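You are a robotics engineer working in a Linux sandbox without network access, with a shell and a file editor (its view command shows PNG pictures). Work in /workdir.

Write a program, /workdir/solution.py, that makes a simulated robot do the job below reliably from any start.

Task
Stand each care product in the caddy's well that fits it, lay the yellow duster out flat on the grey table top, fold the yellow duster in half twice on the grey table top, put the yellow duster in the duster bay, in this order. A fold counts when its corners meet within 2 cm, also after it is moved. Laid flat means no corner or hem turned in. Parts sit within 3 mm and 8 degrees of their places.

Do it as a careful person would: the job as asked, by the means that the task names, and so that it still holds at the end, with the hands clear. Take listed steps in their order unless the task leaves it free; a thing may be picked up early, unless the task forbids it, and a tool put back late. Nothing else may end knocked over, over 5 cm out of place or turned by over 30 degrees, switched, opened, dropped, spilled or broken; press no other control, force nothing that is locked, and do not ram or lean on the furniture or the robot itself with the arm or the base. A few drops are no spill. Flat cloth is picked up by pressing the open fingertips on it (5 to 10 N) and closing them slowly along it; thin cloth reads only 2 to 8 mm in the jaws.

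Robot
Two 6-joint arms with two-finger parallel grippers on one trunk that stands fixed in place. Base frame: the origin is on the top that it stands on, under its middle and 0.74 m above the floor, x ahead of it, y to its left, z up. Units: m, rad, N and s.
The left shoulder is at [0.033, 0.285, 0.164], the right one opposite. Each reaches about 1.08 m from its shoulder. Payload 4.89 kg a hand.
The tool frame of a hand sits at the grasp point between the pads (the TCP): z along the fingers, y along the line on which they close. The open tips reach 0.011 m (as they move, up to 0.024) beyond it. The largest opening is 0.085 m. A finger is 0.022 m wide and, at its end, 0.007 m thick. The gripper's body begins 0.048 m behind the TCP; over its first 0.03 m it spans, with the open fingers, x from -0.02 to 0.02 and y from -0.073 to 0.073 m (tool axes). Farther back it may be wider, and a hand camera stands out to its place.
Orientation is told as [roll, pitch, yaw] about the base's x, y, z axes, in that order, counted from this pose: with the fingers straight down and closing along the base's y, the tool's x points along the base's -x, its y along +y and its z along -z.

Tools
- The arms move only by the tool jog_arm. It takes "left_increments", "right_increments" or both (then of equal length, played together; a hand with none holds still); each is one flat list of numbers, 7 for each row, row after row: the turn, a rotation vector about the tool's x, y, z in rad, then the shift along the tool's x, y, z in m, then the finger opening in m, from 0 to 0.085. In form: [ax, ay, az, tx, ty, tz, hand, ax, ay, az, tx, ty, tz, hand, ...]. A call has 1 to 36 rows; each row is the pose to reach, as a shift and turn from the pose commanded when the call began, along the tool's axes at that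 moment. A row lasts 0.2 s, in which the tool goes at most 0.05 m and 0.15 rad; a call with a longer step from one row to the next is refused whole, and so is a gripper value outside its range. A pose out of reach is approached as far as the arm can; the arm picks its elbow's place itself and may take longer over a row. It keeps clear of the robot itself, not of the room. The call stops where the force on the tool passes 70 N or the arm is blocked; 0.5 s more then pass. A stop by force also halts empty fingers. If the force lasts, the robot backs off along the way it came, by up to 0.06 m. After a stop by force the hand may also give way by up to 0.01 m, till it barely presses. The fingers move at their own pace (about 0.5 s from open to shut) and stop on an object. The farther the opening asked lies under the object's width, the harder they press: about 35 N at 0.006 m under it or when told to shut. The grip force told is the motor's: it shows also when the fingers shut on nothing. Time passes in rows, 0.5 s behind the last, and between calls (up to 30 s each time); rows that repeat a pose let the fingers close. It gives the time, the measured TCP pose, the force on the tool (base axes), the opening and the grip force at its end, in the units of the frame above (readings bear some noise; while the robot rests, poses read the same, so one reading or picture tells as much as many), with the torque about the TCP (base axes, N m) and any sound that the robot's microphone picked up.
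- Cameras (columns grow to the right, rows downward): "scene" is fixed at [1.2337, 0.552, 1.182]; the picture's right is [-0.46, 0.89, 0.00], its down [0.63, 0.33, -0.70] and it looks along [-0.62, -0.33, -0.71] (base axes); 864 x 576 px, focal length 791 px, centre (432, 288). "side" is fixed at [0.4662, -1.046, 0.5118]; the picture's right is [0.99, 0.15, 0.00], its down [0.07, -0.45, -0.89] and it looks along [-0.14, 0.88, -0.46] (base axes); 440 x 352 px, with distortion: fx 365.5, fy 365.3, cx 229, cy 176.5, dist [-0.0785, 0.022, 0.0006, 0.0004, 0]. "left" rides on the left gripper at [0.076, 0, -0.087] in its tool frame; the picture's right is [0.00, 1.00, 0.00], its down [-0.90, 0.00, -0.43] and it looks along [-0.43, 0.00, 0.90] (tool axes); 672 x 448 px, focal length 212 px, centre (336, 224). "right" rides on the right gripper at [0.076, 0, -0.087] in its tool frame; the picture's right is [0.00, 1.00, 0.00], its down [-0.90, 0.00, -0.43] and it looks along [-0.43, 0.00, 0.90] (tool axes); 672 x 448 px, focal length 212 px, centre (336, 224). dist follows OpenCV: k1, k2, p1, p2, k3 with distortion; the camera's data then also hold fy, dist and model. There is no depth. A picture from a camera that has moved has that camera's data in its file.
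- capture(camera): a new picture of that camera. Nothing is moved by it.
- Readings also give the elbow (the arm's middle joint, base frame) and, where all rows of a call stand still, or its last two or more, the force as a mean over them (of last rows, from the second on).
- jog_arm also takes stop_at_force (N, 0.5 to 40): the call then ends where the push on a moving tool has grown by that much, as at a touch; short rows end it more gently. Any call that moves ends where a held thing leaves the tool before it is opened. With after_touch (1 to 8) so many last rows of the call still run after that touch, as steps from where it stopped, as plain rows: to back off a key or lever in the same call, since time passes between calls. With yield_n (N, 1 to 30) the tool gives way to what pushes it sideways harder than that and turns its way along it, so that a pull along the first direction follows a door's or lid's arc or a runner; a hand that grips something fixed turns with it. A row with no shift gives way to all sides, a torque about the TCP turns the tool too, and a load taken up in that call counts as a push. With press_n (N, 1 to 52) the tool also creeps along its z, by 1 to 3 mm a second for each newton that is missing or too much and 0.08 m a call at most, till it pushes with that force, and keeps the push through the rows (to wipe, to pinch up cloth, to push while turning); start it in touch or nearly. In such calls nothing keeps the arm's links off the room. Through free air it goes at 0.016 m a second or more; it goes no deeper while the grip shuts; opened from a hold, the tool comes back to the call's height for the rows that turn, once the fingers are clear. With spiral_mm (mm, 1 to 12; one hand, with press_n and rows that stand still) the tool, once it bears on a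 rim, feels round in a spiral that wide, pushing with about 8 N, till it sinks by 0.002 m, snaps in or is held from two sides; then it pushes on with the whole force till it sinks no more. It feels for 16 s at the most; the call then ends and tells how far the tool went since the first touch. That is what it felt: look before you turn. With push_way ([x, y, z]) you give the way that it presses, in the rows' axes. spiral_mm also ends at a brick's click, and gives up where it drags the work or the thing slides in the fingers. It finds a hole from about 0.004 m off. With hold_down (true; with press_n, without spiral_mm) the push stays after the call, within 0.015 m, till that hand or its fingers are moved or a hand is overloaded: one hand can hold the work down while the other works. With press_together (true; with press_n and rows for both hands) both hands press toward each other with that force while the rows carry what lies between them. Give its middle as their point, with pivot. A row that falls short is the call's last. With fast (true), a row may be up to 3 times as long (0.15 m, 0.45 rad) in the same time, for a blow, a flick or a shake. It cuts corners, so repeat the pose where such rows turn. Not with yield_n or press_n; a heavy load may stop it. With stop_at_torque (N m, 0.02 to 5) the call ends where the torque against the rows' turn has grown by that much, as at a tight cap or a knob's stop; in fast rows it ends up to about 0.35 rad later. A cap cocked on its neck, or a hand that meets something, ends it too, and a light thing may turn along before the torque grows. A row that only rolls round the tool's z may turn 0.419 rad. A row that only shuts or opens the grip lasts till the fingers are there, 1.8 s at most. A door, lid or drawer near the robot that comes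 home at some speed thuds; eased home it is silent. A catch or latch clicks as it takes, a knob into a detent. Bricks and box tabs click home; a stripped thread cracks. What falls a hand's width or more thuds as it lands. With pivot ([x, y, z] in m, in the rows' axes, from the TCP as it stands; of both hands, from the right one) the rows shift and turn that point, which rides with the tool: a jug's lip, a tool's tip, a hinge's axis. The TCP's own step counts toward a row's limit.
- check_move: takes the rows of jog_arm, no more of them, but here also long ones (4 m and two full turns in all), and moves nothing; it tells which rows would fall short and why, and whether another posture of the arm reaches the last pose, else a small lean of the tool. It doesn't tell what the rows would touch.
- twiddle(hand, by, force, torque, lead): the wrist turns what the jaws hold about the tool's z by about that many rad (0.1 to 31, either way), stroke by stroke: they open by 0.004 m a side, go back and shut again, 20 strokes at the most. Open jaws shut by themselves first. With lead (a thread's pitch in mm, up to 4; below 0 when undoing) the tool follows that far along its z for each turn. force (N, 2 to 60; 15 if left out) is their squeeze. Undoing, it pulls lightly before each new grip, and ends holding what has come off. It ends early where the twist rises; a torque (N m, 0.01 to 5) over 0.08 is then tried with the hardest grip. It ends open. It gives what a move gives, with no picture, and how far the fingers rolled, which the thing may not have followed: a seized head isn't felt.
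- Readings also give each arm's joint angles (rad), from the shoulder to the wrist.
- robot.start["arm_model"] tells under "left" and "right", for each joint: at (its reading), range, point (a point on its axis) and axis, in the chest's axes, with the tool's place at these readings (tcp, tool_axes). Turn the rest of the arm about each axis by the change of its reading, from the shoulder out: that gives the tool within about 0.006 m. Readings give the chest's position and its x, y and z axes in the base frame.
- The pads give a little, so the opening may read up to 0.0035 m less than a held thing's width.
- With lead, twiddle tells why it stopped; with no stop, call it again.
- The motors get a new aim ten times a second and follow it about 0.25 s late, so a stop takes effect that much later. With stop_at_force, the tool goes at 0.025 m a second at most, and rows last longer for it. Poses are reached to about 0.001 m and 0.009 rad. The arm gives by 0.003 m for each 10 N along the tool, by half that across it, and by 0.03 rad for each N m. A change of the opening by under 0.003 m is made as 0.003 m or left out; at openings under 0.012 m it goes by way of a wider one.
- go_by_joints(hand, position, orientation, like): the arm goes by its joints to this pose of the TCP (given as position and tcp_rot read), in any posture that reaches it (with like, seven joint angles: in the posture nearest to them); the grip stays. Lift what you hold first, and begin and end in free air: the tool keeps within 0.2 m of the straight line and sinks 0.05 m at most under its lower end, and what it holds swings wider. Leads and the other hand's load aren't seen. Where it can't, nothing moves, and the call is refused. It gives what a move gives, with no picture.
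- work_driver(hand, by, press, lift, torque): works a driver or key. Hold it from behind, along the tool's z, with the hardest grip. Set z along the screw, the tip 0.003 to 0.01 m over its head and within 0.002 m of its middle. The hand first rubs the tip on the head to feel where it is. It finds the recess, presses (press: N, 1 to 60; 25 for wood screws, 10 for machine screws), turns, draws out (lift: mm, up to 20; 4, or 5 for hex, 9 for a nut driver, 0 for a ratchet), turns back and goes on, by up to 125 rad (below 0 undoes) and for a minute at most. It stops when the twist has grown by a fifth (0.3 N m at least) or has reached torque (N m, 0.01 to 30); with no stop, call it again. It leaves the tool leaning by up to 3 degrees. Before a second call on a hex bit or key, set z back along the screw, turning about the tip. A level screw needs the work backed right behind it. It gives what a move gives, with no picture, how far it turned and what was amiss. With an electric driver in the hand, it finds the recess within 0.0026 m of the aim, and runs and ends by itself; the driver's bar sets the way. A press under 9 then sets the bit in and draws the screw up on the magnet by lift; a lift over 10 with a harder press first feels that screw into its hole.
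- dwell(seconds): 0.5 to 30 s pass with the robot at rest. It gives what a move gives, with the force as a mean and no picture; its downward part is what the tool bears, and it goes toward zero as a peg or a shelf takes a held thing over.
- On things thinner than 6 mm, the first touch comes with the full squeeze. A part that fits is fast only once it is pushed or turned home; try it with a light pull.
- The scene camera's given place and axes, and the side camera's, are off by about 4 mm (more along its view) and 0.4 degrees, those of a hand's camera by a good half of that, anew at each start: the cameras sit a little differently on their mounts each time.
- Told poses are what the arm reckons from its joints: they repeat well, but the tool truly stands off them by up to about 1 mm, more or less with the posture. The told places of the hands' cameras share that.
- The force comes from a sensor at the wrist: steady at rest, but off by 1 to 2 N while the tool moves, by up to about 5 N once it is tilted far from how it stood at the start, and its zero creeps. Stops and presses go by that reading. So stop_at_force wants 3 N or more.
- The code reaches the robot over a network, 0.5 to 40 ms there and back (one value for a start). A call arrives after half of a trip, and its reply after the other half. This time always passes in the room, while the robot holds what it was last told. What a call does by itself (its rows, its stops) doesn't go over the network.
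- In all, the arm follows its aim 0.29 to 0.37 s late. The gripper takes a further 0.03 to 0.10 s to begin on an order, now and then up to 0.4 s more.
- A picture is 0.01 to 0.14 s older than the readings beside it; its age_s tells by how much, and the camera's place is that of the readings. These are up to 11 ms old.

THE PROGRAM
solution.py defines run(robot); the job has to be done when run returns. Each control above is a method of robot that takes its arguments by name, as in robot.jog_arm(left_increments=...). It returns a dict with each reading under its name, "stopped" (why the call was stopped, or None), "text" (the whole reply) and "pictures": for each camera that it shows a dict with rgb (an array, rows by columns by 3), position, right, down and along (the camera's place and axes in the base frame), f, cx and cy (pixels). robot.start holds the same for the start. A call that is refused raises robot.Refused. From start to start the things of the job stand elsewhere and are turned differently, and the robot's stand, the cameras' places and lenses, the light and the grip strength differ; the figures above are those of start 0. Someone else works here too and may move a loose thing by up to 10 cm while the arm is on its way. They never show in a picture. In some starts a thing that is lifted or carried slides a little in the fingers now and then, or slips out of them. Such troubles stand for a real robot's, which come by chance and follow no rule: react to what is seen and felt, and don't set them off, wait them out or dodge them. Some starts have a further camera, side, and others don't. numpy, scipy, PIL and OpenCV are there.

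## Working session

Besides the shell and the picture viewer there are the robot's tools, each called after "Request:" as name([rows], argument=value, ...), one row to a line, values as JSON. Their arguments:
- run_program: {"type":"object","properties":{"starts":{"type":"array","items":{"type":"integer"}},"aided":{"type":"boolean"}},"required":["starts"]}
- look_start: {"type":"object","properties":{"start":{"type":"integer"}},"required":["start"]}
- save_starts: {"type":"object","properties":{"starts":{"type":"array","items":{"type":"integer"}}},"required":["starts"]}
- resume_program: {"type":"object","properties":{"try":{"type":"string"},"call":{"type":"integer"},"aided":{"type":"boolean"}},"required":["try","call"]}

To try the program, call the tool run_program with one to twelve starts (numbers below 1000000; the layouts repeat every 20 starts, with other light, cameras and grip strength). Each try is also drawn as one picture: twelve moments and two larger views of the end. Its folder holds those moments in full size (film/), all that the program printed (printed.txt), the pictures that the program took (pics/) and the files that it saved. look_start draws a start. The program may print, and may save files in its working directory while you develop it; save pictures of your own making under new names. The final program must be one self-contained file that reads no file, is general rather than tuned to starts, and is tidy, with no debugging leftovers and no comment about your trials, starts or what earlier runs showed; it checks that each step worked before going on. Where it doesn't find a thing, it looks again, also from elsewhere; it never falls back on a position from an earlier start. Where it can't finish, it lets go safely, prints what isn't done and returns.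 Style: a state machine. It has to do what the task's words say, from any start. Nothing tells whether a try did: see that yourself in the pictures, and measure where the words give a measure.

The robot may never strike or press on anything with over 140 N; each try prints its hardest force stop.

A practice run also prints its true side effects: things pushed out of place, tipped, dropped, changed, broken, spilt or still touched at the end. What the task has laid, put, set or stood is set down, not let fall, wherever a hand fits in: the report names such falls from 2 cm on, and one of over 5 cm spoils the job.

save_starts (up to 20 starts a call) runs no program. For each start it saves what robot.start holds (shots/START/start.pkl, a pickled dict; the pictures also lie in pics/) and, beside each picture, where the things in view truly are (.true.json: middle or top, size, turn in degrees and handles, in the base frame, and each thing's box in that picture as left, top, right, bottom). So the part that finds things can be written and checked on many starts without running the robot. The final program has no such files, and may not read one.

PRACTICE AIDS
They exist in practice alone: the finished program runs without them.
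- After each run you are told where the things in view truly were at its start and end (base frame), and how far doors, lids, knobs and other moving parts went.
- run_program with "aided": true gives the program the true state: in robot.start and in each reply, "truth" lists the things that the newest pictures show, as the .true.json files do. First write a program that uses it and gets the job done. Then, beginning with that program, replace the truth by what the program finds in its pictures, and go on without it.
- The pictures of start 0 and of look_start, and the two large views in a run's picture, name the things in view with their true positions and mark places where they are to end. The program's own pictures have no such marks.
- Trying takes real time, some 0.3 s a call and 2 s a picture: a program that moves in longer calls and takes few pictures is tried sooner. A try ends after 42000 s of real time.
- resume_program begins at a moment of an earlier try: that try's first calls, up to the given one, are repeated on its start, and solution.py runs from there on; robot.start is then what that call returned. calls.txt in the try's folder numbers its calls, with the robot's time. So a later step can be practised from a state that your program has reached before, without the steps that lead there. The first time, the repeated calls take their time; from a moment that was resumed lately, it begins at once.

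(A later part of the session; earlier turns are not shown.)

View /workdir/v/g.png

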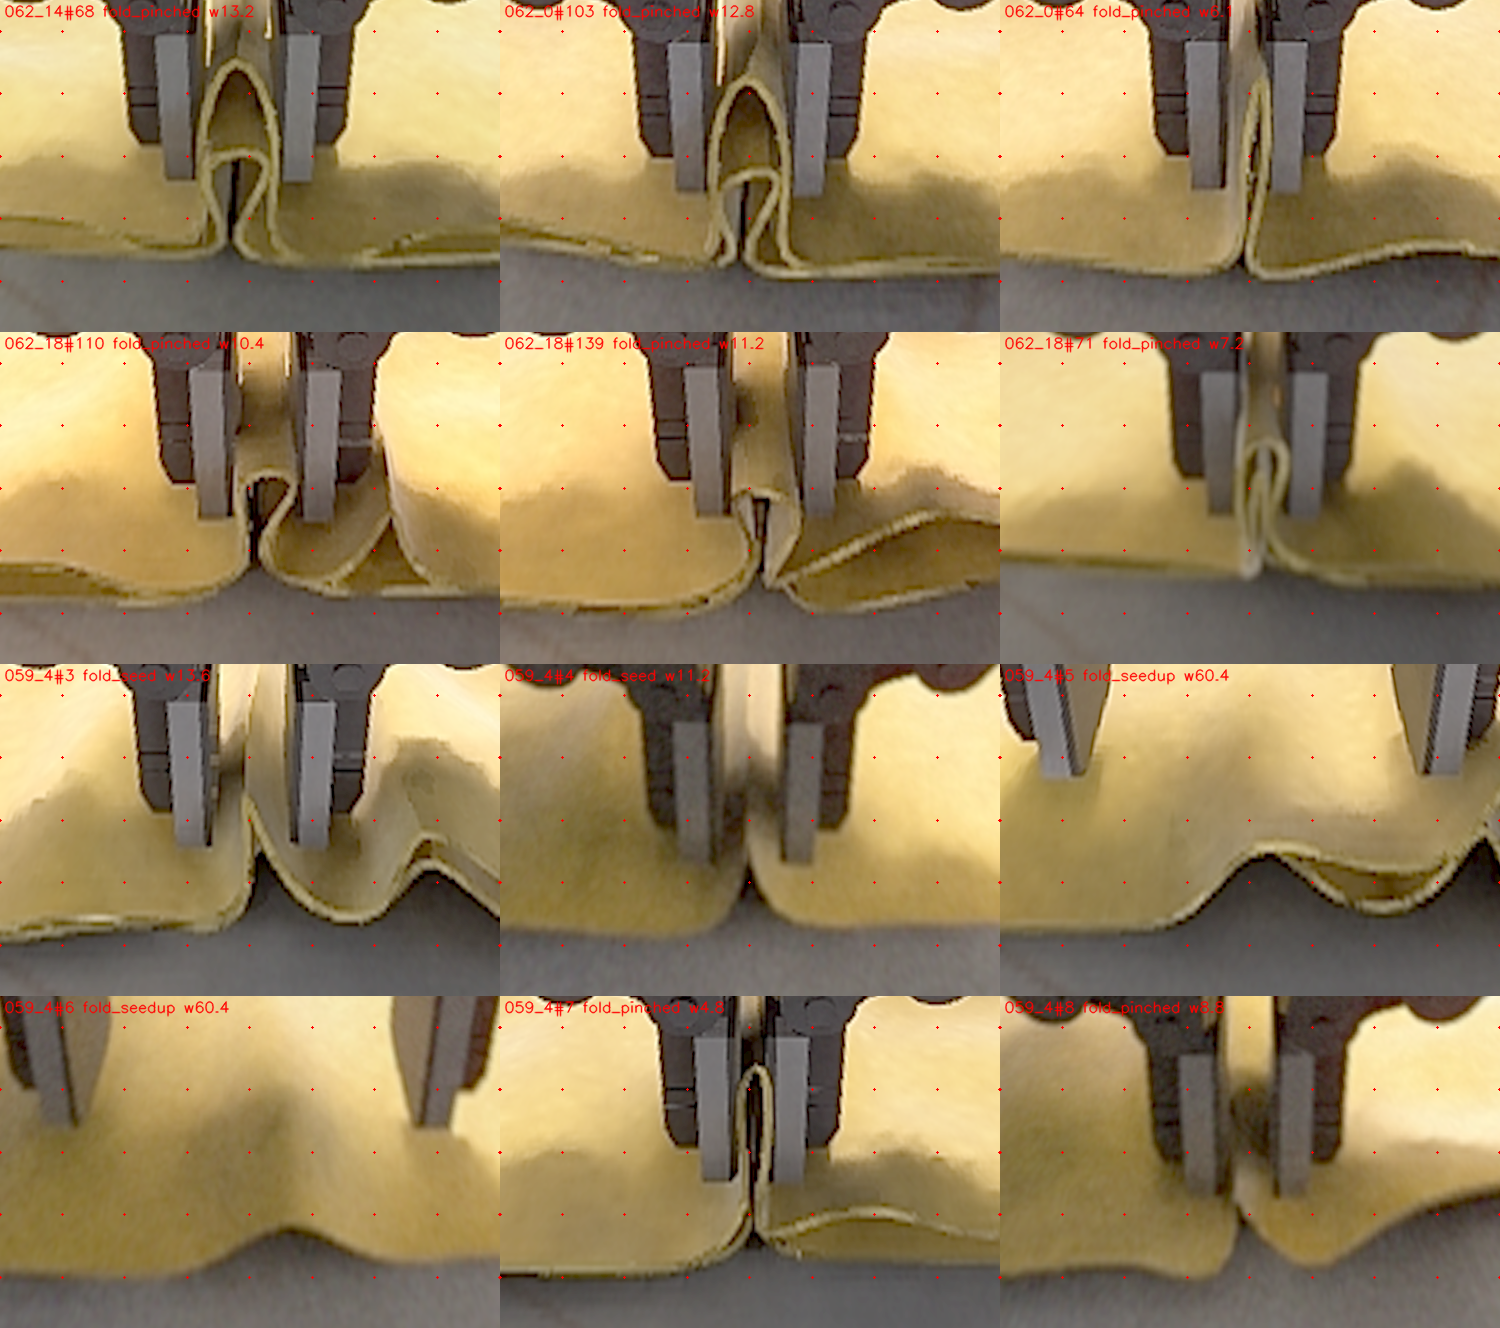

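```bash
cd /workdir; for r in $(seq 17 33); do d=$(ls -d runs/0${r}_start*); echo "== $d $(grep -h VARIANT $d/log.txt | cut -c1-160)"; grep -h -E "RESULT fold 1|FOLDED\? 2" $d/log.txt | cut -c1-150; done; grep -n "DOUBLE\|PINCH_FORCE" old/src_after016/55_pinch.py | head; grep -h -A12 "STATE FOLD" runs/016_start3/log.txt | grep press_n | cut -c1-250
```

```text
== runs/017_start4 [0.0 c0] VARIANT pics=2,acts="+S+S-"
== runs/018_start4 [0.0 c0] VARIANT probes=[{},dict(force=12),dict(force=4),dict(inset=.005),dict(lean=.45,inset=.025),dict(lean=.45,inset=.012),dict(force=20)]
== runs/019_start4 [0.0 c0] VARIANT probes=3*[dict(force=14)]
== runs/020_start4 [0.0 c0] VARIANT probes=3*[dict(force=4)]
== runs/021_start4 [0.0 c0] VARIANT probes=3*[dict(force=28)]
== runs/022_start4 [0.0 c0] VARIANT probes=3*[dict(force=7,inset=.004)]
== runs/023_start4 [0.0 c0] VARIANT force=16,stow=7
== runs/024_start4 [0.0 c0] VARIANT force=24
== runs/025_start4 [0.0 c0] VARIANT force=20,b2=.004
== runs/026_start4 [0.0 c0] VARIANT force=20,b1=.004,b2=.004
== runs/027_start4 [0.0 c0] VARIANT sweep=.05,bow=.9,lean=.3,high=.004
== runs/028_start4 [0.0 c0] VARIANT sweep=.042,bow=.9,lean=.3,high=.004
== runs/029_start4 [0.0 c0] VARIANT sweep=.08,bow=.9,lean=.3,high=.004
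== runs/030_start4 [0.0 c0] VARIANT FOLD_WAYS=(0,(((0,1),.6,0),))
[465.3 c8] RESULT fold 1 pinched w [8.0, 5.6] gap 249 [[-2, -44, 0], [1, 39, 0], [2, 38, -1], [2, -41, -1]]
[468.3 c10] RESULT fold 1 hanging w [4.4, 4.4] gap 41 [[-7, 5, 34], [9, -13, 26], [1, -14, 30], [-3, 23, 43]]
[471.4 c13] RESULT fold 1 laid w [4.8, 4.4] gap 20 [[-4, -1, 3], [7, -5, 3], [4, -4, 5], [-6, 10, 1]]
[485.2 c17] FOLDED? 2 False gap 20 [[-4.25, -0.75, 0.5], [6.75, -4.75, -0.5], [3.75, -4.75, 2.5], [-6.25, 10.25, -2.5]]
[505.3 c30] FOLDED? 2 True gap 17 [[-5.0, -6.25, -1.0], [6.0, -3.25, 0.0], [5.0, 6.75, 5.0], [-6.0, 2.75, -4.0]]
== runs/031_start4 [0.0 c0] VARIANT FOLD_WAYS=(0,(((1,0),.9,0),))
[459.8 c8] RESULT fold 1 pinched w [6.0, 7.7] gap 253 [[2, -43, 0], [0, 38, 0], [2, 35, -1], [4, -43, -1]]
[463.5 c10] RESULT fold 1 hanging w [4.4, 3.6] gap 25 [[-6, -7, 30], [7, 7, 29], [13, -1, 30], [-12, 0, 32]]
[466.7 c13] RESULT fold 1 laid w [4.4, 3.6] gap 9 [[-4, -3, 3], [0, 5, 2], [5, -2, 1], [-1, -2, 5]]
[474.0 c17] FOLDED? 2 True gap 9 [[-3.5, -2.0, 0.25], [-0.5, 5.0, -0.75], [5.5, -2.0, -1.75], [-1.5, -1.0, 2.25]]
[497.6 c30] FOLDED? 2 True gap 22 [[-1.25, -6.5, 0.75], [-2.25, -4.5, -0.25], [1.75, -4.5, -4.25], [1.75, 15.5, 3.75]]
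== runs/032_start4 [0.0 c0] VARIANT par=.05
[475.2 c2] FOLDED? 2 True gap 9 [[-3.5, -2.0, 0.25], [-0.5, 5.0, -0.75], [5.5, -2.0, -1.75], [-1.5, -1.0, 2.25]]
== runs/033_start4 [0.0 c0] VARIANT STOW_FORCE=18,FOLDED_THICKNESS=.0065
[475.2 c2] FOLDED? 2 True gap 9 [[-3.5, -2.0, 0.25], [-0.5, 5.0, -0.75], [5.5, -2.0, -1.75], [-1.5, -1.0, 2.25]]
[497.2 c15] FOLDED? 2 True gap 22 [[1.75, -4.25, -0.25], [-5.25, -5.25, -0.25], [-1.25, -4.25, -3.25], [4.75, 13.75, 3.75]]
3:PINCH_FORCE, HOVER, TIP = 7.0, 0.07, tip_length(0.0)
[351.7 c184]   jog 11 {'press_n': 7.0}  l [0.3823, 0.113, 0.0252, -1.56, -0.003, 0.003] w 0.0025 F [-1.5, 1.0, 8.6] r [0.3866, -0.1754, 0.0256, -1.55, 0.001, -0.004] w 0.0025 F [-1.0, -1.1, 10.0]
[373.0 c197]   jog 11 {'press_n': 7.0}  l [0.4274, 0.0, 0.0274, -0.007, 0.447, -0.002] w 0.002 F [-1.3, 2.2, 7.3] r [0.2959, 0.0007, 0.0286, -0.007, -0.45, 0.003] w 0.0025 F [-0.2, -0.6, 7.5]
[573.6 c287]   jog 11 {'press_n': 7.0}  l [0.3702, 0.1482, 0.0255, -1.534, -0.004, 0.002] w 0.0025 F [-1.3, -2.2, 6.6] r [0.3828, -0.1417, 0.0257, -1.527, 0.0, 0.002] w 0.0025 F [1.4, 1.3, 7.6]
[601.2 c300]   jog 11 {'press_n': 7.0}  l [0.4271, 0.0017, 0.0274, -0.016, 0.446, 0.0] w 0.0031 F [0.0, 1.2, 8.9] r [0.298, 0.0031, 0.029, -0.012, -0.452, 0.002] w 0.0059 F [-0.2, -0.6, 8.0]
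```

```bash
cd /workdir; ls; ls exp; wc -l src/*; cat build.sh
```

```text
__pycache__
build.sh
caps.py
close.py
corners.py
exp
lint.py
log.txt
looks.py
old
pics
runs
seq.py
shots
show.py
solution.py
src
start0
tools.py
v
vt.py
xs.py
xs2.py
zc.py
zf.py
zg.py
zl.py
zp.py
zq.py
zs.py
zt.py
TRUST_TRUTH
base0.py
c1.py
c2.py
cdev.py
d62.py
dev.py
e1.py
e2.py
e3.py
ed.py
f1.py
f2.py
foldlog.py
m1.py
m2.py
mk_states.py
mock.py
mounts.pkl
out.sh
queue.txt
res.py
states_008.pkl
story.py
stow2.py
t_cadgeo.py
t_cal.py
t_cloth.py
t_col.py
t_edge.py
t_elbow.py
t_f2.py
t_find.py
t_fitpairs.py
t_flat.py
t_gap.py
t_held.py
t_held2.py
t_held3.py
t_heldlog.py
t_hue.py
t_lean.py
t_lying.py
t_pairs.py
t_plan.py
t_policy.py
t_prof.py
t_review.py
t_route.py
t_short.py
t_slides.py
t_stow.py
t_two.py
t_ways.py
t_x5.py
v8.py
x1.py
x10.py
x11.py
x12.py
x13.py
x14.py
x15.py
x16.py
x17.py
x2.py
x3.py
x4.py
x5.py
x6.py
x7.py
x8.py
x9.py
xlib.py
    68 src/00_head.py
   154 src/10_arms.py
   238 src/20_things.py
   195 src/30_motion.py
   102 src/40_pictures.py
   128 src/42_fit.py
   120 src/43_products.py
   149 src/44_outline.py
   121 src/50_plan.py
   228 src/55_pinch.py
   147 src/60_scene.py
   294 src/70_stock.py
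   342 src/80_duster.py
    77 src/90_job.py
  2363 total
#!/bin/bash
cat src/[0-9]*.py "$@" > solution.py; python3 -m py_compile solution.py
```

```bash
cd /workdir; cat src/80_duster.py
```

```text
# ---------------------------------------------------------------- the steps for the duster

CLOTH_IN_JAWS, FOUR_LAYERS = 0.0011, 0.003
WIDE_SWEEP, STROKE_FORCE, TOP_LAYER_FORCE = 0.06, 6.0, 5.0
VIEW_DISTANCES = (0.48, 0.40, 0.32)
# For each fold: the ways that it may face and how far the hands bow as they lay it down, each with its cost.
FOLD_WAYS = ((((1, 0), 0.6, 0.0), ((0, 1), 0.6, 1.0), ((-1, 0), 0.6, 1.5), ((1, 0), 0.3, 1.0), ((0, 1), 0.3, 2.0)),
             (((0, 1), 0.9, 0.0), ((1, 0), 0.9, 0.0), ((0, 1), 0.6, 1.5), ((1, 0), 0.6, 2.0)))


def corner_likeness(corner):
    return min(corner.lengths.min(), 0.06) + 0.2 * min(corner.lengths.max(), 0.12) - 0.15 * abs(corner.angle - math.pi / 2)


def hem_flaws(outline, a, b, heading):
    """How little the line from one corner to another looks like a whole hem with the cloth on its left.

    Corners that trailed behind when the cloth was laid towards `heading` are the likeliest true ones.
    """
    span, aside = norm(b.place - a.place), (outline.points - a.place) @ across(unit(b.place - a.place))
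    if not 0.18 < span < 0.40 or aside.max() < -aside.min():
        return np.inf
    ahead = outline.points @ heading
    less, more = sorted((ahead.max() - corner.place @ heading) / max(np.ptp(ahead), 0.01) for corner in (a, b))
    return (max(span - SIDE - 0.01, 0) / 0.005 + max(SIDE - span, 0) / 0.1 - aside.min() / 0.07
            + 0.85 * sum(abs(corner.angle - math.pi / 2) for corner in (a, b)) - 2 * more - 0.65 * less)


class DusterSteps:
    """The states that lay the duster flat, fold it and stow it."""

    def __init__(self, hands, scene):
        self.hands, self.scene, self.map = hands, scene, TableMap()
        self.outline = self.expected = self.plan = None
        self.heading, self.crease = np.zeros(2), None
        self.folds, self.doubted, self.stowed = 0, False, False
        self.moves = []

    @property
    def space(self):
        return Workspace(self.scene.table, self.scene.caddy)

    @property
    def pinch(self):
        """The first pinch of the plan in hand."""
        return next(iter(self.plan.values()))[0]

    def find(self):
        """Look down on the duster until all of it is in view."""
        scene = self.scene
        places = [self.space.middle if self.expected is None else self.expected]
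        places += [np.array(point) for point in ((0.36, -0.2), (0.36, 0.15), (0.40, 0.42), (0.36, -0.45))]
        distance, best = VIEW_DISTANCES[self.folds], None
        for _ in range(6):
            place = places.pop(0)
            picture = scene.look_at(at_height(np.maximum(place, (0.3, -0.45)), 0.0), distance)
            outline, distance = self.map.outline(picture, scene.caddy), VIEW_DISTANCES[0]
            if outline and outline.cut < 0.01 and norm(outline.middle - place) < 0.1:
                return outline
            if outline and best is None:
                places.insert(0, outline.middle)
            elif outline or not places:
                return outline or best
            best = outline or best
        return best

    def inspect(self):
        """See how the duster lies, and choose what to do with it next."""
        self.hands.choose_parking(self.scene.things())
        outline = self.outline = self.find()
        if outline is None:
            raise Trouble("the duster was not found")
        self.expected, doubted, self.doubted = outline.middle, self.doubted, False
        if self.folds and (doubted or not self.folded_well(outline)):
            print("The fold is not true, so the duster is opened again.")
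            self.folds, self.moves = 0, []
            return State.HANG
        if self.folds == 2:
            self.stowed = self.in_bay(outline)
            return State.FINISH if self.stowed else State.STOW
        if self.folds == 1 or (not doubted and self.lies_flat(outline)):
            return State.FOLD
        return self.next_to_unfold(outline)

    def lies_flat(self, outline):
        return (self.moves[-1:] == [State.SMOOTH] and outline.sides.min() > SIDE - 0.001 and outline.dent < 0.01
                and outline.area > 1.015 * SIDE ** 2 and self.scene.caddy.footprint(outline.points).min() > 0.005)

    def folded_well(self, outline):
        """Whether the outline is that of a half or a quarter whose corners meet."""
        wanted = SIDE / 2 * np.array([1, 1, 2, 2] if self.folds == 1 else [1, 1, 1, 1])
        off = np.sort(outline.sides) - wanted
        return -0.025 < off.min() and off.max() < 0.018 and outline.dent < 0.016

    def in_bay(self, outline):
        caddy = self.scene.caddy
        local = (at_height(outline.points, 0.0) - caddy.origin) @ caddy.axes
        return bool((np.abs(local[:, :2] - BAY_MIDDLE) < np.add(BAY_HALF, 0.003)).all())

    def next_to_unfold(self, outline):
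        """Hang the duster by a corner, open it by both ends, then spread and smooth it until that leads no further."""
        share = outline.area / SIDE ** 2
        since = list(itertools.takewhile(lambda state: state is not State.HANG, reversed(self.moves)))
        if self.moves and not since and np.ptp(outline.points @ self.heading) > 0.3:
            return State.OPEN_OUT
        if share > 0.86 and self.heading.any() and State.SPREAD in since[:2]:
            return State.SMOOTH
        patience = 0 if share < 0.3 else 2 if share < 0.6 else 4 if share < 0.85 else 8
        flaws = min((flaws for flaws, _, _ in self.hems()), default=np.inf)
        fit = flaws < (2.0 if self.heading.any() and since else 0.5)
        return State.SPREAD if fit and since.count(State.SPREAD) < patience else State.HANG

    def hems(self):
        """The pairs of corners that may be the ends of a hem, as (flaws, first, second), the likeliest first."""
        pairs = [(hem_flaws(self.outline, a, b, self.heading), a, b)
                 for a, b in itertools.permutations(self.outline.corners, 2)]
        return sorted((pair for pair in pairs if np.isfinite(pair[0])), key=lambda pair: pair[0])

    def hang(self):
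        """Lift the duster by one corner and lay it out lengthwise, which brings out the opposite corner."""
        corners = sorted(self.outline.corners, key=lambda corner: -corner_likeness(corner))
        pinches = [Pinch.of_hem(corner.place, corner.inward, WIDE_SWEEP) for corner in corners]
        pinches += [Pinch.of_hem(point, self.outline.inward(point), WIDE_SWEEP) for point in self.outline.points[::60]]
        if self.outline.area < 0.3 * SIDE ** 2:
            pinches = [replace(pinch, force=TOP_LAYER_FORCE) for pinch in pinches]
        tries = self.moves.count(State.HANG)
        skipped = int(tries > 2 and tries % 2 == 1)
        return self.unfold(State.HANG, [(cost + 3 * rank, ways) for rank, pinch in enumerate(pinches[skipped:])
                                        for cost, ways in self.space.hangs(pinch)])

    def open_out(self):
        """Lift the drawn-out duster by both its ends and lay it out sideways, which brings out a third corner."""
        outline = self.outline
        first = outline.points[np.argmax(outline.points @ self.heading)]
        second = outline.points[np.argmax(norm(outline.points - first))]
        axis, options = unit(second - first), []
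        for twists in itertools.product((0.0, -0.45, 0.45), (0.0, -0.45, 0.45)):
            pinches = [Pinch.of_hem(point, turned(unit(outline.inward(point) + way * axis), twist), WIDE_SWEEP)
                       for point, way, twist in zip((first, second), (1, -1), twists)]
            ways = self.space.spreads(pinches, (across(axis), -across(axis)), math.sqrt(2) * SIDE, slack=True)
            options += [(cost + 4 * np.abs(twists).sum(), led) for cost, led in ways]
        return self.unfold(State.OPEN_OUT, options)

    def corner_pinch(self, corner, along, body):
        """Pinch square to the hem beside a corner, or straight into the corner if there is no cloth for that."""
        line = corner.place + INSET * along + np.arange(-0.01, 0.04, 0.001)[:, None] * body
        pinch = Pinch.of_hem(line[np.argmax(self.outline.distance(line) < 0)], body)
        if corner.angle < 1.2 or self.outline.distance(np.linspace(line[-1], pinch.place, 3)).max() > -0.008:
            return Pinch.of_hem(corner.place, self.outline.inward(corner.place))
        return pinch

    def spread(self):
        """Lift the duster by both ends of a hem and lay it out."""
        options, rumpled = [], self.outline.area < 0.9 * SIDE ** 2
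        for flaws, a, b in self.hems()[:4]:
            along = unit(b.place - a.place)
            body = across(along)
            pinches = [self.corner_pinch(a, along, body), self.corner_pinch(b, -along, body)]
            slack = rumpled or norm(b.place - a.place) < SIDE - 0.01
            ways = self.space.spreads(pinches, [body], SIDE + 0.06 * rumpled, slack)
            options += [(cost + 3 * flaws, led) for cost, led in ways]
        return self.unfold(State.SPREAD, options)

    def unfold(self, move, options):
        self.moves.append(move)
        self.carry(options)
        self.heading = unit(self.pinch.way[-1, :2] - self.pinch.way[-2, :2])
        self.expected = self.release_hem() - 0.11 * self.heading
        return State.INSPECT

    def smooth(self):
        """Press on both ends of a hem and draw it outward: first the hem that was held, then the opposite one."""
        outline, wanted = self.outline, self.heading * (-1 if self.moves[-1] is State.SMOOTH else 1)
        self.moves.append(State.SMOOTH)
        ends, body = outline.side_towards(wanted)
        inner = ends + 0.01 * np.outer((1, -1), unit(ends[1] - ends[0]))
        lines = inner[:, None] + np.arange(-0.02, 0.1, 0.001)[:, None] * body
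        points = np.array([line[np.argmax(outline.distance(line) < -0.003)] + 0.001 * body for line in lines])
        lacking = SIDE + 0.007 - np.ptp(outline.frame @ body) + ((points - ends) @ body).max()
        apart = np.clip(outline.distance(ends) * 1.5, 0.008, 0.03)
        self.approach(list(self.space.smoothings(points, -body, np.clip(1.5 * lacking + 0.02, 0.03, 0.07), apart)))
        self.hands.go({hand: moved(poses[1], 0.003 * UP) for hand, (_, poses) in self.plan.items()})
        shares = np.clip(np.arange(-2, 7) / 6, 0, 1)[:, None]
        self.press({hand: self.hands.aim[hand] + shares * (poses[3] - poses[2])
                    for hand, (_, poses) in self.plan.items()})
        self.expected = self.withdraw() + SIDE / 2 * body
        return State.INSPECT

    def fold(self):
        """Lift the duster by its middle line, so that the corners hang together, and lay it down double."""
        frame, options = self.outline.frame, []
        middles = (frame + np.roll(frame, -1, 0)) / 2
        for side, (heading, bow, extra) in itertools.product(range(2), FOLD_WAYS[self.folds]):
            if self.outline.sides[side] > 0.75 * SIDE:
                ways = self.space.folds(middles[side::2], np.array(heading, float), bow)
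                options += [(cost + extra, pinches) for cost, pinches in ways]
        self.carry(options, ridged=self.folds == 1)
        self.doubted = self.folds == 1 and min(map(self.hands.width, self.plan)) < FOUR_LAYERS
        self.crease = self.pinch.outward
        self.expected = self.release_fold() - 0.05 * self.crease
        self.folds += 1
        return State.INSPECT

    def stow(self):
        """Draw the duster into the bay by the middle of its second fold."""
        ends, inward = self.outline.side_towards(self.crease)
        self.carry(list(self.space.stows(ends.mean(0), inward)))
        self.crease = self.scene.caddy.axes[:2, 1]
        self.expected = self.release_fold() - 0.03 * self.crease
        return State.INSPECT

    def approach(self, options):
        """Bring the hands over the duster for the best of these options, and see that it still lies there."""
        hands, things = self.hands, self.scene.things()
        plan = best_plan(hands, options, things)
        if not plan:
            self.doubted = True
            raise Trouble("the duster cannot be reached")
        hands.arrange({hand: poses[0] for hand, (_, poses) in plan.items()}, things,
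                      {hand: pinch.opening for hand, (pinch, _) in plan.items()})
        hand, (pinch, _) = next(iter(plan.items()))
        if self.changed(self.scene.see(hand), pinch.place) > 0.2:
            raise Trouble("the duster has been moved")
        self.plan = plan

    def carry(self, options, ridged=False):
        """Pinch up the duster and take it along the way of the best of these options."""
        self.approach(options)
        hands, plan, self.doubted = self.hands, self.plan, True
        if ridged:
            self.raise_ridge()
        self.sweep()
        if not all(map(self.holds, plan)):
            raise Trouble("the duster was not pinched")
        hands.go({hand: poses[3:LIFTED] for hand, (_, poses) in plan.items()}, 0.04)
        if not all(map(self.holds, plan)):
            raise Trouble("the duster has slipped")
        self.lay(self.draw_taut())
        self.doubted = False

    def draw_taut(self):
        """Part the hands as far as planned or until the cloth is taut; gives what each lacks of the plan."""
        hands, plan = self.hands, self.plan
        lacking = {hand: np.zeros(3) for hand in plan}
        if len(plan) == 2:
            now, then = (plan["left"][1][index, :3] - plan["right"][1][index, :3] for index in (LIFTED - 1, LIFTED))
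            half = np.array([1, -1])[:, None] * (then - now) / 2
            goals = {hand: moved(hands.aim[hand], shift) for hand, shift in zip(HANDS, half)}
            if norm(then - now) > 0.002 and hands.move(goals, 0.003, stop_at_force=4):
                lacking = {hand: (goals[hand] - hands.aim[hand])[:3] + 0.003 * unit(shift)
                           for hand, shift in zip(HANDS, half)}
        return lacking

    def lay(self, lacking):
        self.hands.go({hand: moved(poses[LIFTED:], -lacking[hand]) for hand, (_, poses) in self.plan.items()}, 0.028)
        if not all(map(self.holds, self.plan)):
            raise Trouble("the duster has slipped")

    def changed(self, picture, place):
        """The share of the table around a place where the cloth no longer lies as its outline says."""
        points = place + spread_out(*2 * [np.arange(-0.09, 0.091, 0.01)])[:, :2]
        yellow, seen = self.map.yellow(picture, self.scene.caddy, points)
        outside = self.outline.distance(points)
        clear = seen & (np.abs(outside) > 0.008)
        return (yellow != (outside < 0))[clear].sum() / max(clear.sum(), 1)

    def holds(self, hand):
        return self.hands.width(hand) > CLOTH_IN_JAWS

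    def press(self, rows, openings=None, force=None):
        """Play rows with the fingertips pressing down, if both hands can push that way, else along the fingers."""
        ways = np.array([-UP @ tool_axes(poses[0]) for poses in rows.values()])
        options = {"push_way": ways[0].tolist()} if ways[0, 2] < 0.999 and np.ptp(ways, axis=0).max() < 0.05 else {}
        stopped = self.hands.play(rows, openings, press_n=force or self.pinch.force, **options)
        if stopped:
            raise Trouble(stopped)

    def raise_ridge(self):
        """Push up one low ridge in both layers, so that a longer sweep gathers them into the same loop."""
        hands, rows = self.hands, {}
        for hand, (pinch, poses) in self.plan.items():
            sweep, openings = replace(pinch, opening=RIDGE_SWEEP).sweep(poses[1, 3])
            kept = np.minimum(np.arange((openings > RIDGE_WIDTH).sum() + 1), (openings > RIDGE_WIDTH).sum() - 1)
            rows[hand], openings = sweep[kept], openings[kept]
        hands.go({hand: [backed(poses[0], 0.025), poses[0]] for hand, poses in rows.items()},
                 openings=dict.fromkeys(rows, RIDGE_SWEEP))
        self.press(rows, dict.fromkeys(rows, openings), RIDGE_FORCE)
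        hands.play({hand: [moved(hands.aim[hand], z * UP) for z in (0.006, 0.012, 0.014)] for hand in rows},
                   dict.fromkeys(rows, (RIDGE_WIDTH, RIDGE_WIDTH + 0.004, DOUBLE_SWEEP)))
        hands.go({hand: moved(pinch.sweep(poses[1, 3])[0][0], 0.008 * UP) for hand, (pinch, poses) in self.plan.items()})

    def sweep(self):
        """Press the open fingertips on the cloth and close them slowly along it."""
        rows, openings = {}, {}
        for hand, (pinch, poses) in self.plan.items():
            rows[hand], openings[hand] = pinch.sweep(poses[1, 3])
        self.hands.go({hand: rows[hand][0] for hand in rows})
        self.press(rows, openings)

    def release_hem(self):
        """Tuck the held hem's flap forward, and stroke the gathered cloth out flat as the fingers open."""
        hands, outward = self.hands, {hand: pinch.outward for hand, (pinch, _) in self.plan.items()}
        hands.go({hand: moved(hands.aim[hand], (*-0.016 * outward[hand], -0.013)) for hand in outward}, 0.01)
        shares, common = np.array([0, 0, 0.25, 0.5, 0.75, 1]), np.mean(list(outward.values()), 0)
        self.press({hand: [moved(hands.aim[hand], share * (0.016 * way + 0.006 * common)) for share in shares]
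                    for hand, way in outward.items()}, force=STROKE_FORCE)
        rows, openings = {}, {}
        for hand, way in outward.items():
            openings[hand] = np.clip(np.arange(-1, 11) / 8, 0, 1) * (self.plan[hand][0].opening + 0.002)
            rows[hand] = [moved(hands.aim[hand], (*opening / 2 * way, tip_length(opening) - TIP))
                          for opening in openings[hand]]
        self.press(rows, openings, STROKE_FORCE)
        return self.withdraw()

    def release_fold(self):
        hands = self.hands
        openings = (0.01, 0.015, 0.02, 0.02)
        hands.play({hand: [hands.aim[hand]] * len(openings) for hand in self.plan}, dict.fromkeys(self.plan, openings))
        return self.withdraw()

    def withdraw(self):
        """Draw the open hands back along their fingers; gives the point between them."""
        hands, aims = self.hands, {hand: self.hands.aim[hand] for hand in self.plan}
        self.plan = None
        hands.go({hand: backed(aim, 0.08) for hand, aim in aims.items()}, 0.03)
        return np.mean(list(aims.values()), 0)[:2]

    def recover(self):
        """After trouble: set down cloth that is still held, let go and rise."""
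        hands = self.hands
        if self.plan:
            held = [hand for hand in self.plan if self.holds(hand) and hands.aim[hand][2] > TIP + 0.02]
            if held:
                clear = min(self.scene.caddy.footprint(hands.aim[hand]) for hand in held) > 0.06
                hands.move({hand: moved(hands.aim[hand], z=TIP + 0.01 + (0.0 if clear else WALL_TOP)) for hand in held})
            hands.grip({hand: pinch.opening for hand, (pinch, _) in self.plan.items()})
            self.heading = np.zeros(2)
        self.plan = None
        hands.rise(0.14)
        return State.INSPECT
```

```bash
cd /workdir; cat src/55_pinch.py; cat src/90_job.py
```

```text
# ---------------------------------------------------------------- planning how to carry cloth

PINCH_FORCE, HOVER, TIP = 7.0, 0.07, tip_length(0.0)
SWEEP, FLAP, INSET = 0.05, 0.012, 0.017
DOUBLE_SWEEP, DOUBLE_FORCE, DOUBLE_INSET = 0.06, 20.0, 0.023
RIDGE_SWEEP, RIDGE_WIDTH, RIDGE_FORCE = 0.036, 0.012, 14.0
STOW_DEPTH, STOW_FORCE, FOLDED_THICKNESS = 0.024, 10.0, 0.005
SMOOTH_FORCE, CLOTH_MARGIN, LINK_MARGIN = 5.0, 0.026, 0.02
SKIM, LANDED, HEM_LANDED = 0.11, 0.004, 0.016
WIDEST_HOLD, LIFTED = 0.315, 6


@dataclass
class Pinch:
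    """Two fingers sweep cloth up along the line `inward` and meet at `place`.

    At a hem the inner finger stands still, elsewhere both move. The hand leans to the left
    of that line by `lean`, and the outer finger starts lower than the inner one by `step`.
    The way lists the fingertips' stations as (x, y, z, turn, bow): the turn counts from the
    pinch, and the bow tilts the hand away from the cloth.
    """
    place: np.ndarray
    inward: np.ndarray
    opening: float = SWEEP
    at_hem: bool = True
    lean: float = 0.0
    step: float = 0.0
    force: float = PINCH_FORCE
    way: np.ndarray = None

    @classmethod
    def of_hem(cls, point, inward, opening=SWEEP):
        return cls(point + (opening + FLAP) * inward, inward, opening)

    @property
    def outward(self):
        """The direction away from the cloth at the end of the way."""
        return -turned(self.inward, self.way[-1, 3])

    def posed(self, stations, yaw, tips=TIP):
        side = np.sign(math.sin(yaw - bearing(self.inward)))
        poses = make_pose(stations[:, :3], yaw + stations[:, 3], side * self.lean, -side * stations[:, 4])
        poses[:, 2] += 0.011 * abs(math.sin(self.lean)) + 0.007 * np.abs(np.sin(stations[:, 4]))
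        poses[:, :3] -= tips * tool_axes(poses)[..., 2]
        return poses

    def poses(self, arm, flipped):
        """The hand's poses: above the cloth, on it, closed, and along the way."""
        first = self.place - self.at_hem * self.inward * self.opening / 2
        stations = np.vstack([[*first, HOVER, 0, 0], [*first, 0, 0, 0], [*self.place, 0, 0, 0], self.way])
        poses = self.posed(stations, bearing(self.inward) + (math.pi if flipped else -math.pi) / 2)
        poses[:, 3] += arm.unwound(poses[0])[3] - poses[0, 3]
        return poses

    def sweep(self, yaw):
        """The rows and openings that close the fingers with both tips down."""
        steps = max(8, round(self.opening / 0.008))
        openings = self.opening * (1 - np.clip(np.arange(-1, steps + 2) / steps, 0, 1))
        bows = np.arcsin(np.minimum(self.step / np.maximum(openings, 0.001), 0.3))
        places = self.place - self.at_hem * self.inward * (openings / 2 * np.cos(bows))[:, None]
        stations = np.column_stack([places, 0.003 + openings / 2 * np.sin(bows), np.zeros_like(bows), bows])
        return self.posed(stations, yaw, np.array([[tip_length(opening)] for opening in openings])), openings


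def turned(v, angle):
    return v * math.cos(angle) + across(v) * math.sin(angle)


def middle_of(pinches):
    return np.mean([pinch.place for pinch in pinches], 0)


def with_way(pinches, stations, stretch=0.0):
    """The pinches, led as a pair whose middle passes these stations; the stretch is told for each or for all."""
    led = []
    for pinch in pinches:
        offset = pinch.place - middle_of(pinches)
        way = [[*(turned(offset + unit(offset) * more / 2, turn) + (x, y)), z, turn, bow]
               for (x, y, z, turn, bow), more in zip(stations, np.broadcast_to(stretch, len(stations)))]
        led.append(replace(pinch, way=np.array(way)))
    return led


def laying_way(pinches, turn, heading, end, length, run, bow=0.0):
    """Stations that lift cloth of this length clear, let its lower hem skim the table, and lay it out."""
    middle, start, top = middle_of(pinches), end - run * heading, length + 0.04
    return [[*middle, min(0.09, length - 0.03), 0, 0],
            [*(middle + start) / 2, max(0.5 * top + 0.09, min(top, 0.2)), turn / 2, 0],
            [*start, top, turn, 0],
            [*start + 0.01 * heading, length + 0.015, turn, 0],
            [*start + SKIM * heading, length - 0.025, turn, 0],
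            [*end, HEM_LANDED if pinches[0].at_hem else LANDED + 0.013 * max(bow - 0.6, 0), turn, bow]]


def trailing_way(start, outward, heading, end, height, floor):
    """Stations that draw cloth along a curve, so low that most of it lies on what it passes over."""
    reach = norm(end - start)
    guides = np.array([start, start + 0.3 * reach * outward, end - 0.8 * reach * heading, end])
    share = np.linspace(0, 1, 13)[:, None]
    curve = sum(math.comb(3, k) * share ** k * (1 - share) ** (3 - k) * guide for k, guide in enumerate(guides))
    turns = np.unwrap(bearing(np.vstack([outward, curve[2:] - curve[:-2], heading])))
    heights = np.minimum(height, floor + LANDED + 0.8 * norm(curve - end))
    heights[:3] = 0.02, 0.04, height
    return np.column_stack([curve, heights, turns - turns[0], np.zeros(len(curve))])


def ways_to_pinch(hands, hand, pinch, things):
    """The (cost, gap, arm's balls, pinch, poses) that carry out a pinch with a hand; it leans only where it must."""
    arm, found = hands.arm[hand], []
    for extra, flipped in itertools.product((0.0,) if pinch.lean else (0.0, -0.35, 0.35), (False, True)):
        if extra and any(way[3].lean == pinch.lean for way in found):
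            break
        leaning = replace(pinch, lean=pinch.lean + extra)
        poses = leaning.poses(arm, flipped)
        stroked = moved(poses[-1], 0.035 * (pinch.at_hem and not pinch.step) * pinch.outward)
        body = arm.body(np.linspace(poses, [*poses[1:], stroked], 3, axis=1)[:, 1:], pinch.opening)
        gap = min(own_gap(body).min() - CLOTH_MARGIN, room_gap(joined(body["fingers"], body["palm"]), things).min(),
                  room_gap(joined(body["wrist"], body["forearm"]), things).min() - LINK_MARGIN)
        if gap > 0 and hands.reachable(hand, poses).all():
            cost = 0.2 * np.abs(poses[:, 3]).mean() + norm(poses[:, :2] - arm.foot[:2]).mean() + 3 * abs(extra)
            found.append((cost, gap, whole(body), leaning, poses))
    return found


def plan_pinches(hands, pinches, things):
    """The (cost, {hand: (pinch, poses)}) that carries out these pinches best, or None."""
    plans = []
    for chosen in itertools.permutations(HANDS, len(pinches)):
        sides = np.diff([pinch.way[-1, 1] for pinch in pinches]) * (1 if chosen[0] == "right" else -1)
        if (sides < -0.1).any():
            continue
        for ways in itertools.product(*(ways_to_pinch(hands, *pair, things) for pair in zip(chosen, pinches))):
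            costs, gaps, balls, led, poses = zip(*ways)
            idle = OTHER[chosen[0]]
            other = balls[1] if len(ways) > 1 else whole(hands.body(idle, hands.parked[idle]))
            gap = min(*gaps, ball_gap(balls[0], other).min() - ARMS_MARGIN)
            if gap > 0:
                plans.append((sum(costs) + 100 * max(0.006 - gap, 0), dict(zip(chosen, zip(led, poses)))))
    return min(plans, key=lambda plan: plan[0], default=None)


def best_plan(hands, options, things):
    """The best plan for one of these (cost, pinches), or None."""
    best_cost, best = np.inf, None
    for cost, pinches in sorted(options, key=lambda option: option[0]):
        if cost + 0.45 * len(pinches) + 0.5 > best_cost:
            break
        plan = plan_pinches(hands, pinches, things)
        if plan and cost + plan[0] < best_cost:
            best_cost, best = cost + plan[0], plan[1]
    return best


class Workspace:
    """The free part of the table beside the caddy, and the ways to lay the duster there."""

    def __init__(self, table, caddy):
        self.caddy, self.front = caddy, table[1, 0]
        self.left = min(caddy.to_base((x, -BLOCK_HALF[1], 0))[1] for x in (-0.06, 0.27))
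        self.middle = np.array([self.front - 0.225, min(0.0, self.left - 0.22)])

    def hangs(self, pinch):
        """Ways to lift the duster by one point and lay it out lengthwise."""
        heading = np.array([0.0, -1.0])
        turn = np.clip(wrap(bearing(heading) - bearing(-pinch.inward)), -1.6, 1.6)
        for x, y, share in itertools.product((0.0, 0.04), (0.0, 0.05), (1.0, 0.5, 0.0)):
            end = np.array([max(self.middle[0] + 0.02, 0.38) + x, max(self.left - 0.61 - y, -0.46)])
            way = laying_way([pinch], share * turn, heading, end, 0.40, 0.50)
            yield 5 * (x + y) + 1 - share, with_way([pinch], way)

    def spreads(self, pinches, bodies, width, slack):
        """Ways to lift the duster by two points and lay it out; it lies towards one of `bodies` from them.

        If it may be slack between them, the hands are free to part once it hangs.
        """
        length, shifts, runs = SIDE - SWEEP - FLAP, (0, -0.04, 0.03, -0.09, -0.14), (0.36, 0.33, 0.29)
        parting = max(WIDEST_HOLD - norm(pinches[1].place - pinches[0].place), 0.0) * slack
        middle = np.minimum(self.middle, (1.0, self.left - 0.06 - width / 2))
        for y, run, sign, body in itertools.product(shifts, runs, (-1, 1), bodies):
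            heading = np.array([sign, 0.0])
            turn = wrap(bearing(heading) - bearing(-body))
            if abs(turn) < 2.1:
                way = laying_way(pinches, turn, heading, middle + (0, y) + (length - SIDE / 2) * heading, length, run)
                stretch = np.repeat([0.003, max(parting, 0.003)], 3)
                yield 8 * abs(y) + 15 * (0.36 - run) + 0.5 * abs(turn), with_way(pinches, way, stretch)

    def smoothings(self, points, outward, pull, apart):
        """Ways to press shut fingers on two points of a hem and draw them outward, and each aside by its `apart`."""
        along = unit(points[1] - points[0])
        for share, inward in itertools.product((1.0, 0.6), (-outward, along)):
            ends = points + share * (pull * outward + np.outer(apart * (-1, 1), along))
            if ends[:, 0].max() < self.front - 0.01:
                yield 5 * (1 - share) + abs(inward @ along), [
                    Pinch(point, inward, 0.0, False, force=SMOOTH_FORCE, way=np.array([[*end, 0, 0, 0]]))
                    for point, end in zip(points, ends)]

    def folds(self, ends, heading, bow):
        """Ways to lift the duster by both ends of its middle line and lay it down double.

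        Two layers take a firmer and wider pinch, and the hands lean apart to have room.
        """
        line, double = unit(ends[1] - ends[0]), norm(ends[1] - ends[0]) < 0.75 * SIDE
        opening, force, inset, leans = ((DOUBLE_SWEEP, DOUBLE_FORCE, DOUBLE_INSET, (0.3, 0.45)) if double
                                        else (SWEEP, PINCH_FORCE, INSET, (0.0,)))
        length = (SIDE - opening - 0.02 * double) / 2
        shifts = ((0, 0), (0, -0.05), (0.04, 0), (0, -0.1), (0.04, -0.05), (-0.03, 0), (0, 0.04), (0.07, -0.1))
        for lean, sign, shift in itertools.product(leans, (-1, 1), shifts):
            inward = sign * across(line)
            pinches = [Pinch(end + way * inset * line, inward, opening, False, way * sign * lean, force=force)
                       for end, way in zip(ends, (1, -1))]
            turn = wrap(bearing(heading) - bearing(-inward))
            end = self.middle + shift + (length - SIDE / 4) * heading
            end[1] = min(end[1], self.left - 0.06 + 0.24 * min(heading[1], 0))
            if abs(turn) < 2.1:
                way = laying_way(pinches, turn, heading, end, length, 0.24, bow)
                yield 8 * norm(np.array(shift)) + 15 * lean + 0.5 * abs(turn), with_way(pinches, way, 0.002 * (not double))

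    def stows(self, point, inward):
        """Ways to draw the folded duster into the bay by the middle of a fold, which one finger pushes up."""
        pinch = Pinch(point + STOW_DEPTH * inward, inward, STOW_DEPTH + 0.008, step=FOLDED_THICKNESS, force=STOW_FORCE)
        heading = self.caddy.axes[:2, 1]
        end = self.caddy.to_base((*BAY_MIDDLE, 0))[:2] + (SIDE / 4 - 0.006) * heading
        way = trailing_way(pinch.place, -inward, heading, end, WALL_TOP + 0.025, BAY_FLOOR + 0.003)
        for bow in (0.3, 0.15, 0.0):
            way[-2:, 4] = 0.5 * bow, bow
            yield 10 * (0.3 - bow), with_way([pinch], way)


# ---------------------------------------------------------------- the job


class State(Enum):
    SURVEY = auto()
    SEARCH = auto()
    CHOOSE = auto()
    PICK = auto()
    CARRY = auto()
    INSERT = auto()
    SET_DOWN = auto()
    CHECK_WELLS = auto()
    RECOVER_PRODUCT = auto()
    INSPECT = auto()
    HANG = auto()
    OPEN_OUT = auto()
    SPREAD = auto()
    SMOOTH = auto()
    FOLD = auto()
    STOW = auto()
    RECOVER_DUSTER = auto()
    FINISH = auto()


class Job:
    """Runs the states; each one checks its own step and names the next."""

    VISITS = {State.SURVEY: 3, State.INSPECT: 70, State.RECOVER_PRODUCT: 25, State.RECOVER_DUSTER: 20}

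    def __init__(self, robot):
        self.hands = Hands(robot)
        self.scene = Scene(self.hands)
        products = self.products = ProductSteps(self.hands, self.scene)
        duster = self.duster = DusterSteps(self.hands, self.scene)
        self.product_steps = {
            State.SURVEY: products.survey, State.SEARCH: products.search, State.CHOOSE: products.choose,
            State.PICK: products.pick, State.CARRY: products.carry, State.INSERT: products.insert,
            State.SET_DOWN: products.set_down, State.CHECK_WELLS: products.check_wells,
            State.RECOVER_PRODUCT: products.recover}
        self.duster_steps = {
            State.INSPECT: duster.inspect, State.HANG: duster.hang, State.OPEN_OUT: duster.open_out,
            State.SPREAD: duster.spread, State.SMOOTH: duster.smooth, State.FOLD: duster.fold,
            State.STOW: duster.stow, State.RECOVER_DUSTER: duster.recover}

    def step(self, state):
        try:
            return {**self.product_steps, **self.duster_steps}[state]()
        except Trouble as trouble:
            print(f"{state.name.lower()}: {trouble}")
            return State.RECOVER_PRODUCT if state in self.product_steps else State.RECOVER_DUSTER

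    def run(self):
        state, visits = State.SURVEY, Counter()
        while state is not State.FINISH and visits[state] < self.VISITS.get(state, 80):
            visits[state] += 1
            state = self.step(state)
        self.finish()

    def finish(self):
        """Leave the hands empty and clear, and say what is not done."""
        hands, scene = self.hands, self.scene
        try:
            if self.products.grip:
                self.products.release_crooked(self.products.transfer.hand)
                hands.load = dict.fromkeys(HANDS)
            self.duster.recover()
            hands.arrange({}, scene.things())
        except Trouble as trouble:
            print(f"finish: {trouble}")
        undone = [f"the {kind.name} is not in its well" for kind in KINDS if kind not in scene.seated]
        if not self.duster.stowed:
            undone.append("the duster is not " + ("in its bay" if self.duster.folds == 2 else "folded and in its bay"))
        print("Not done: " + "; ".join(undone) if undone else "Done.")


def run(robot):
    Job(robot).run()
```

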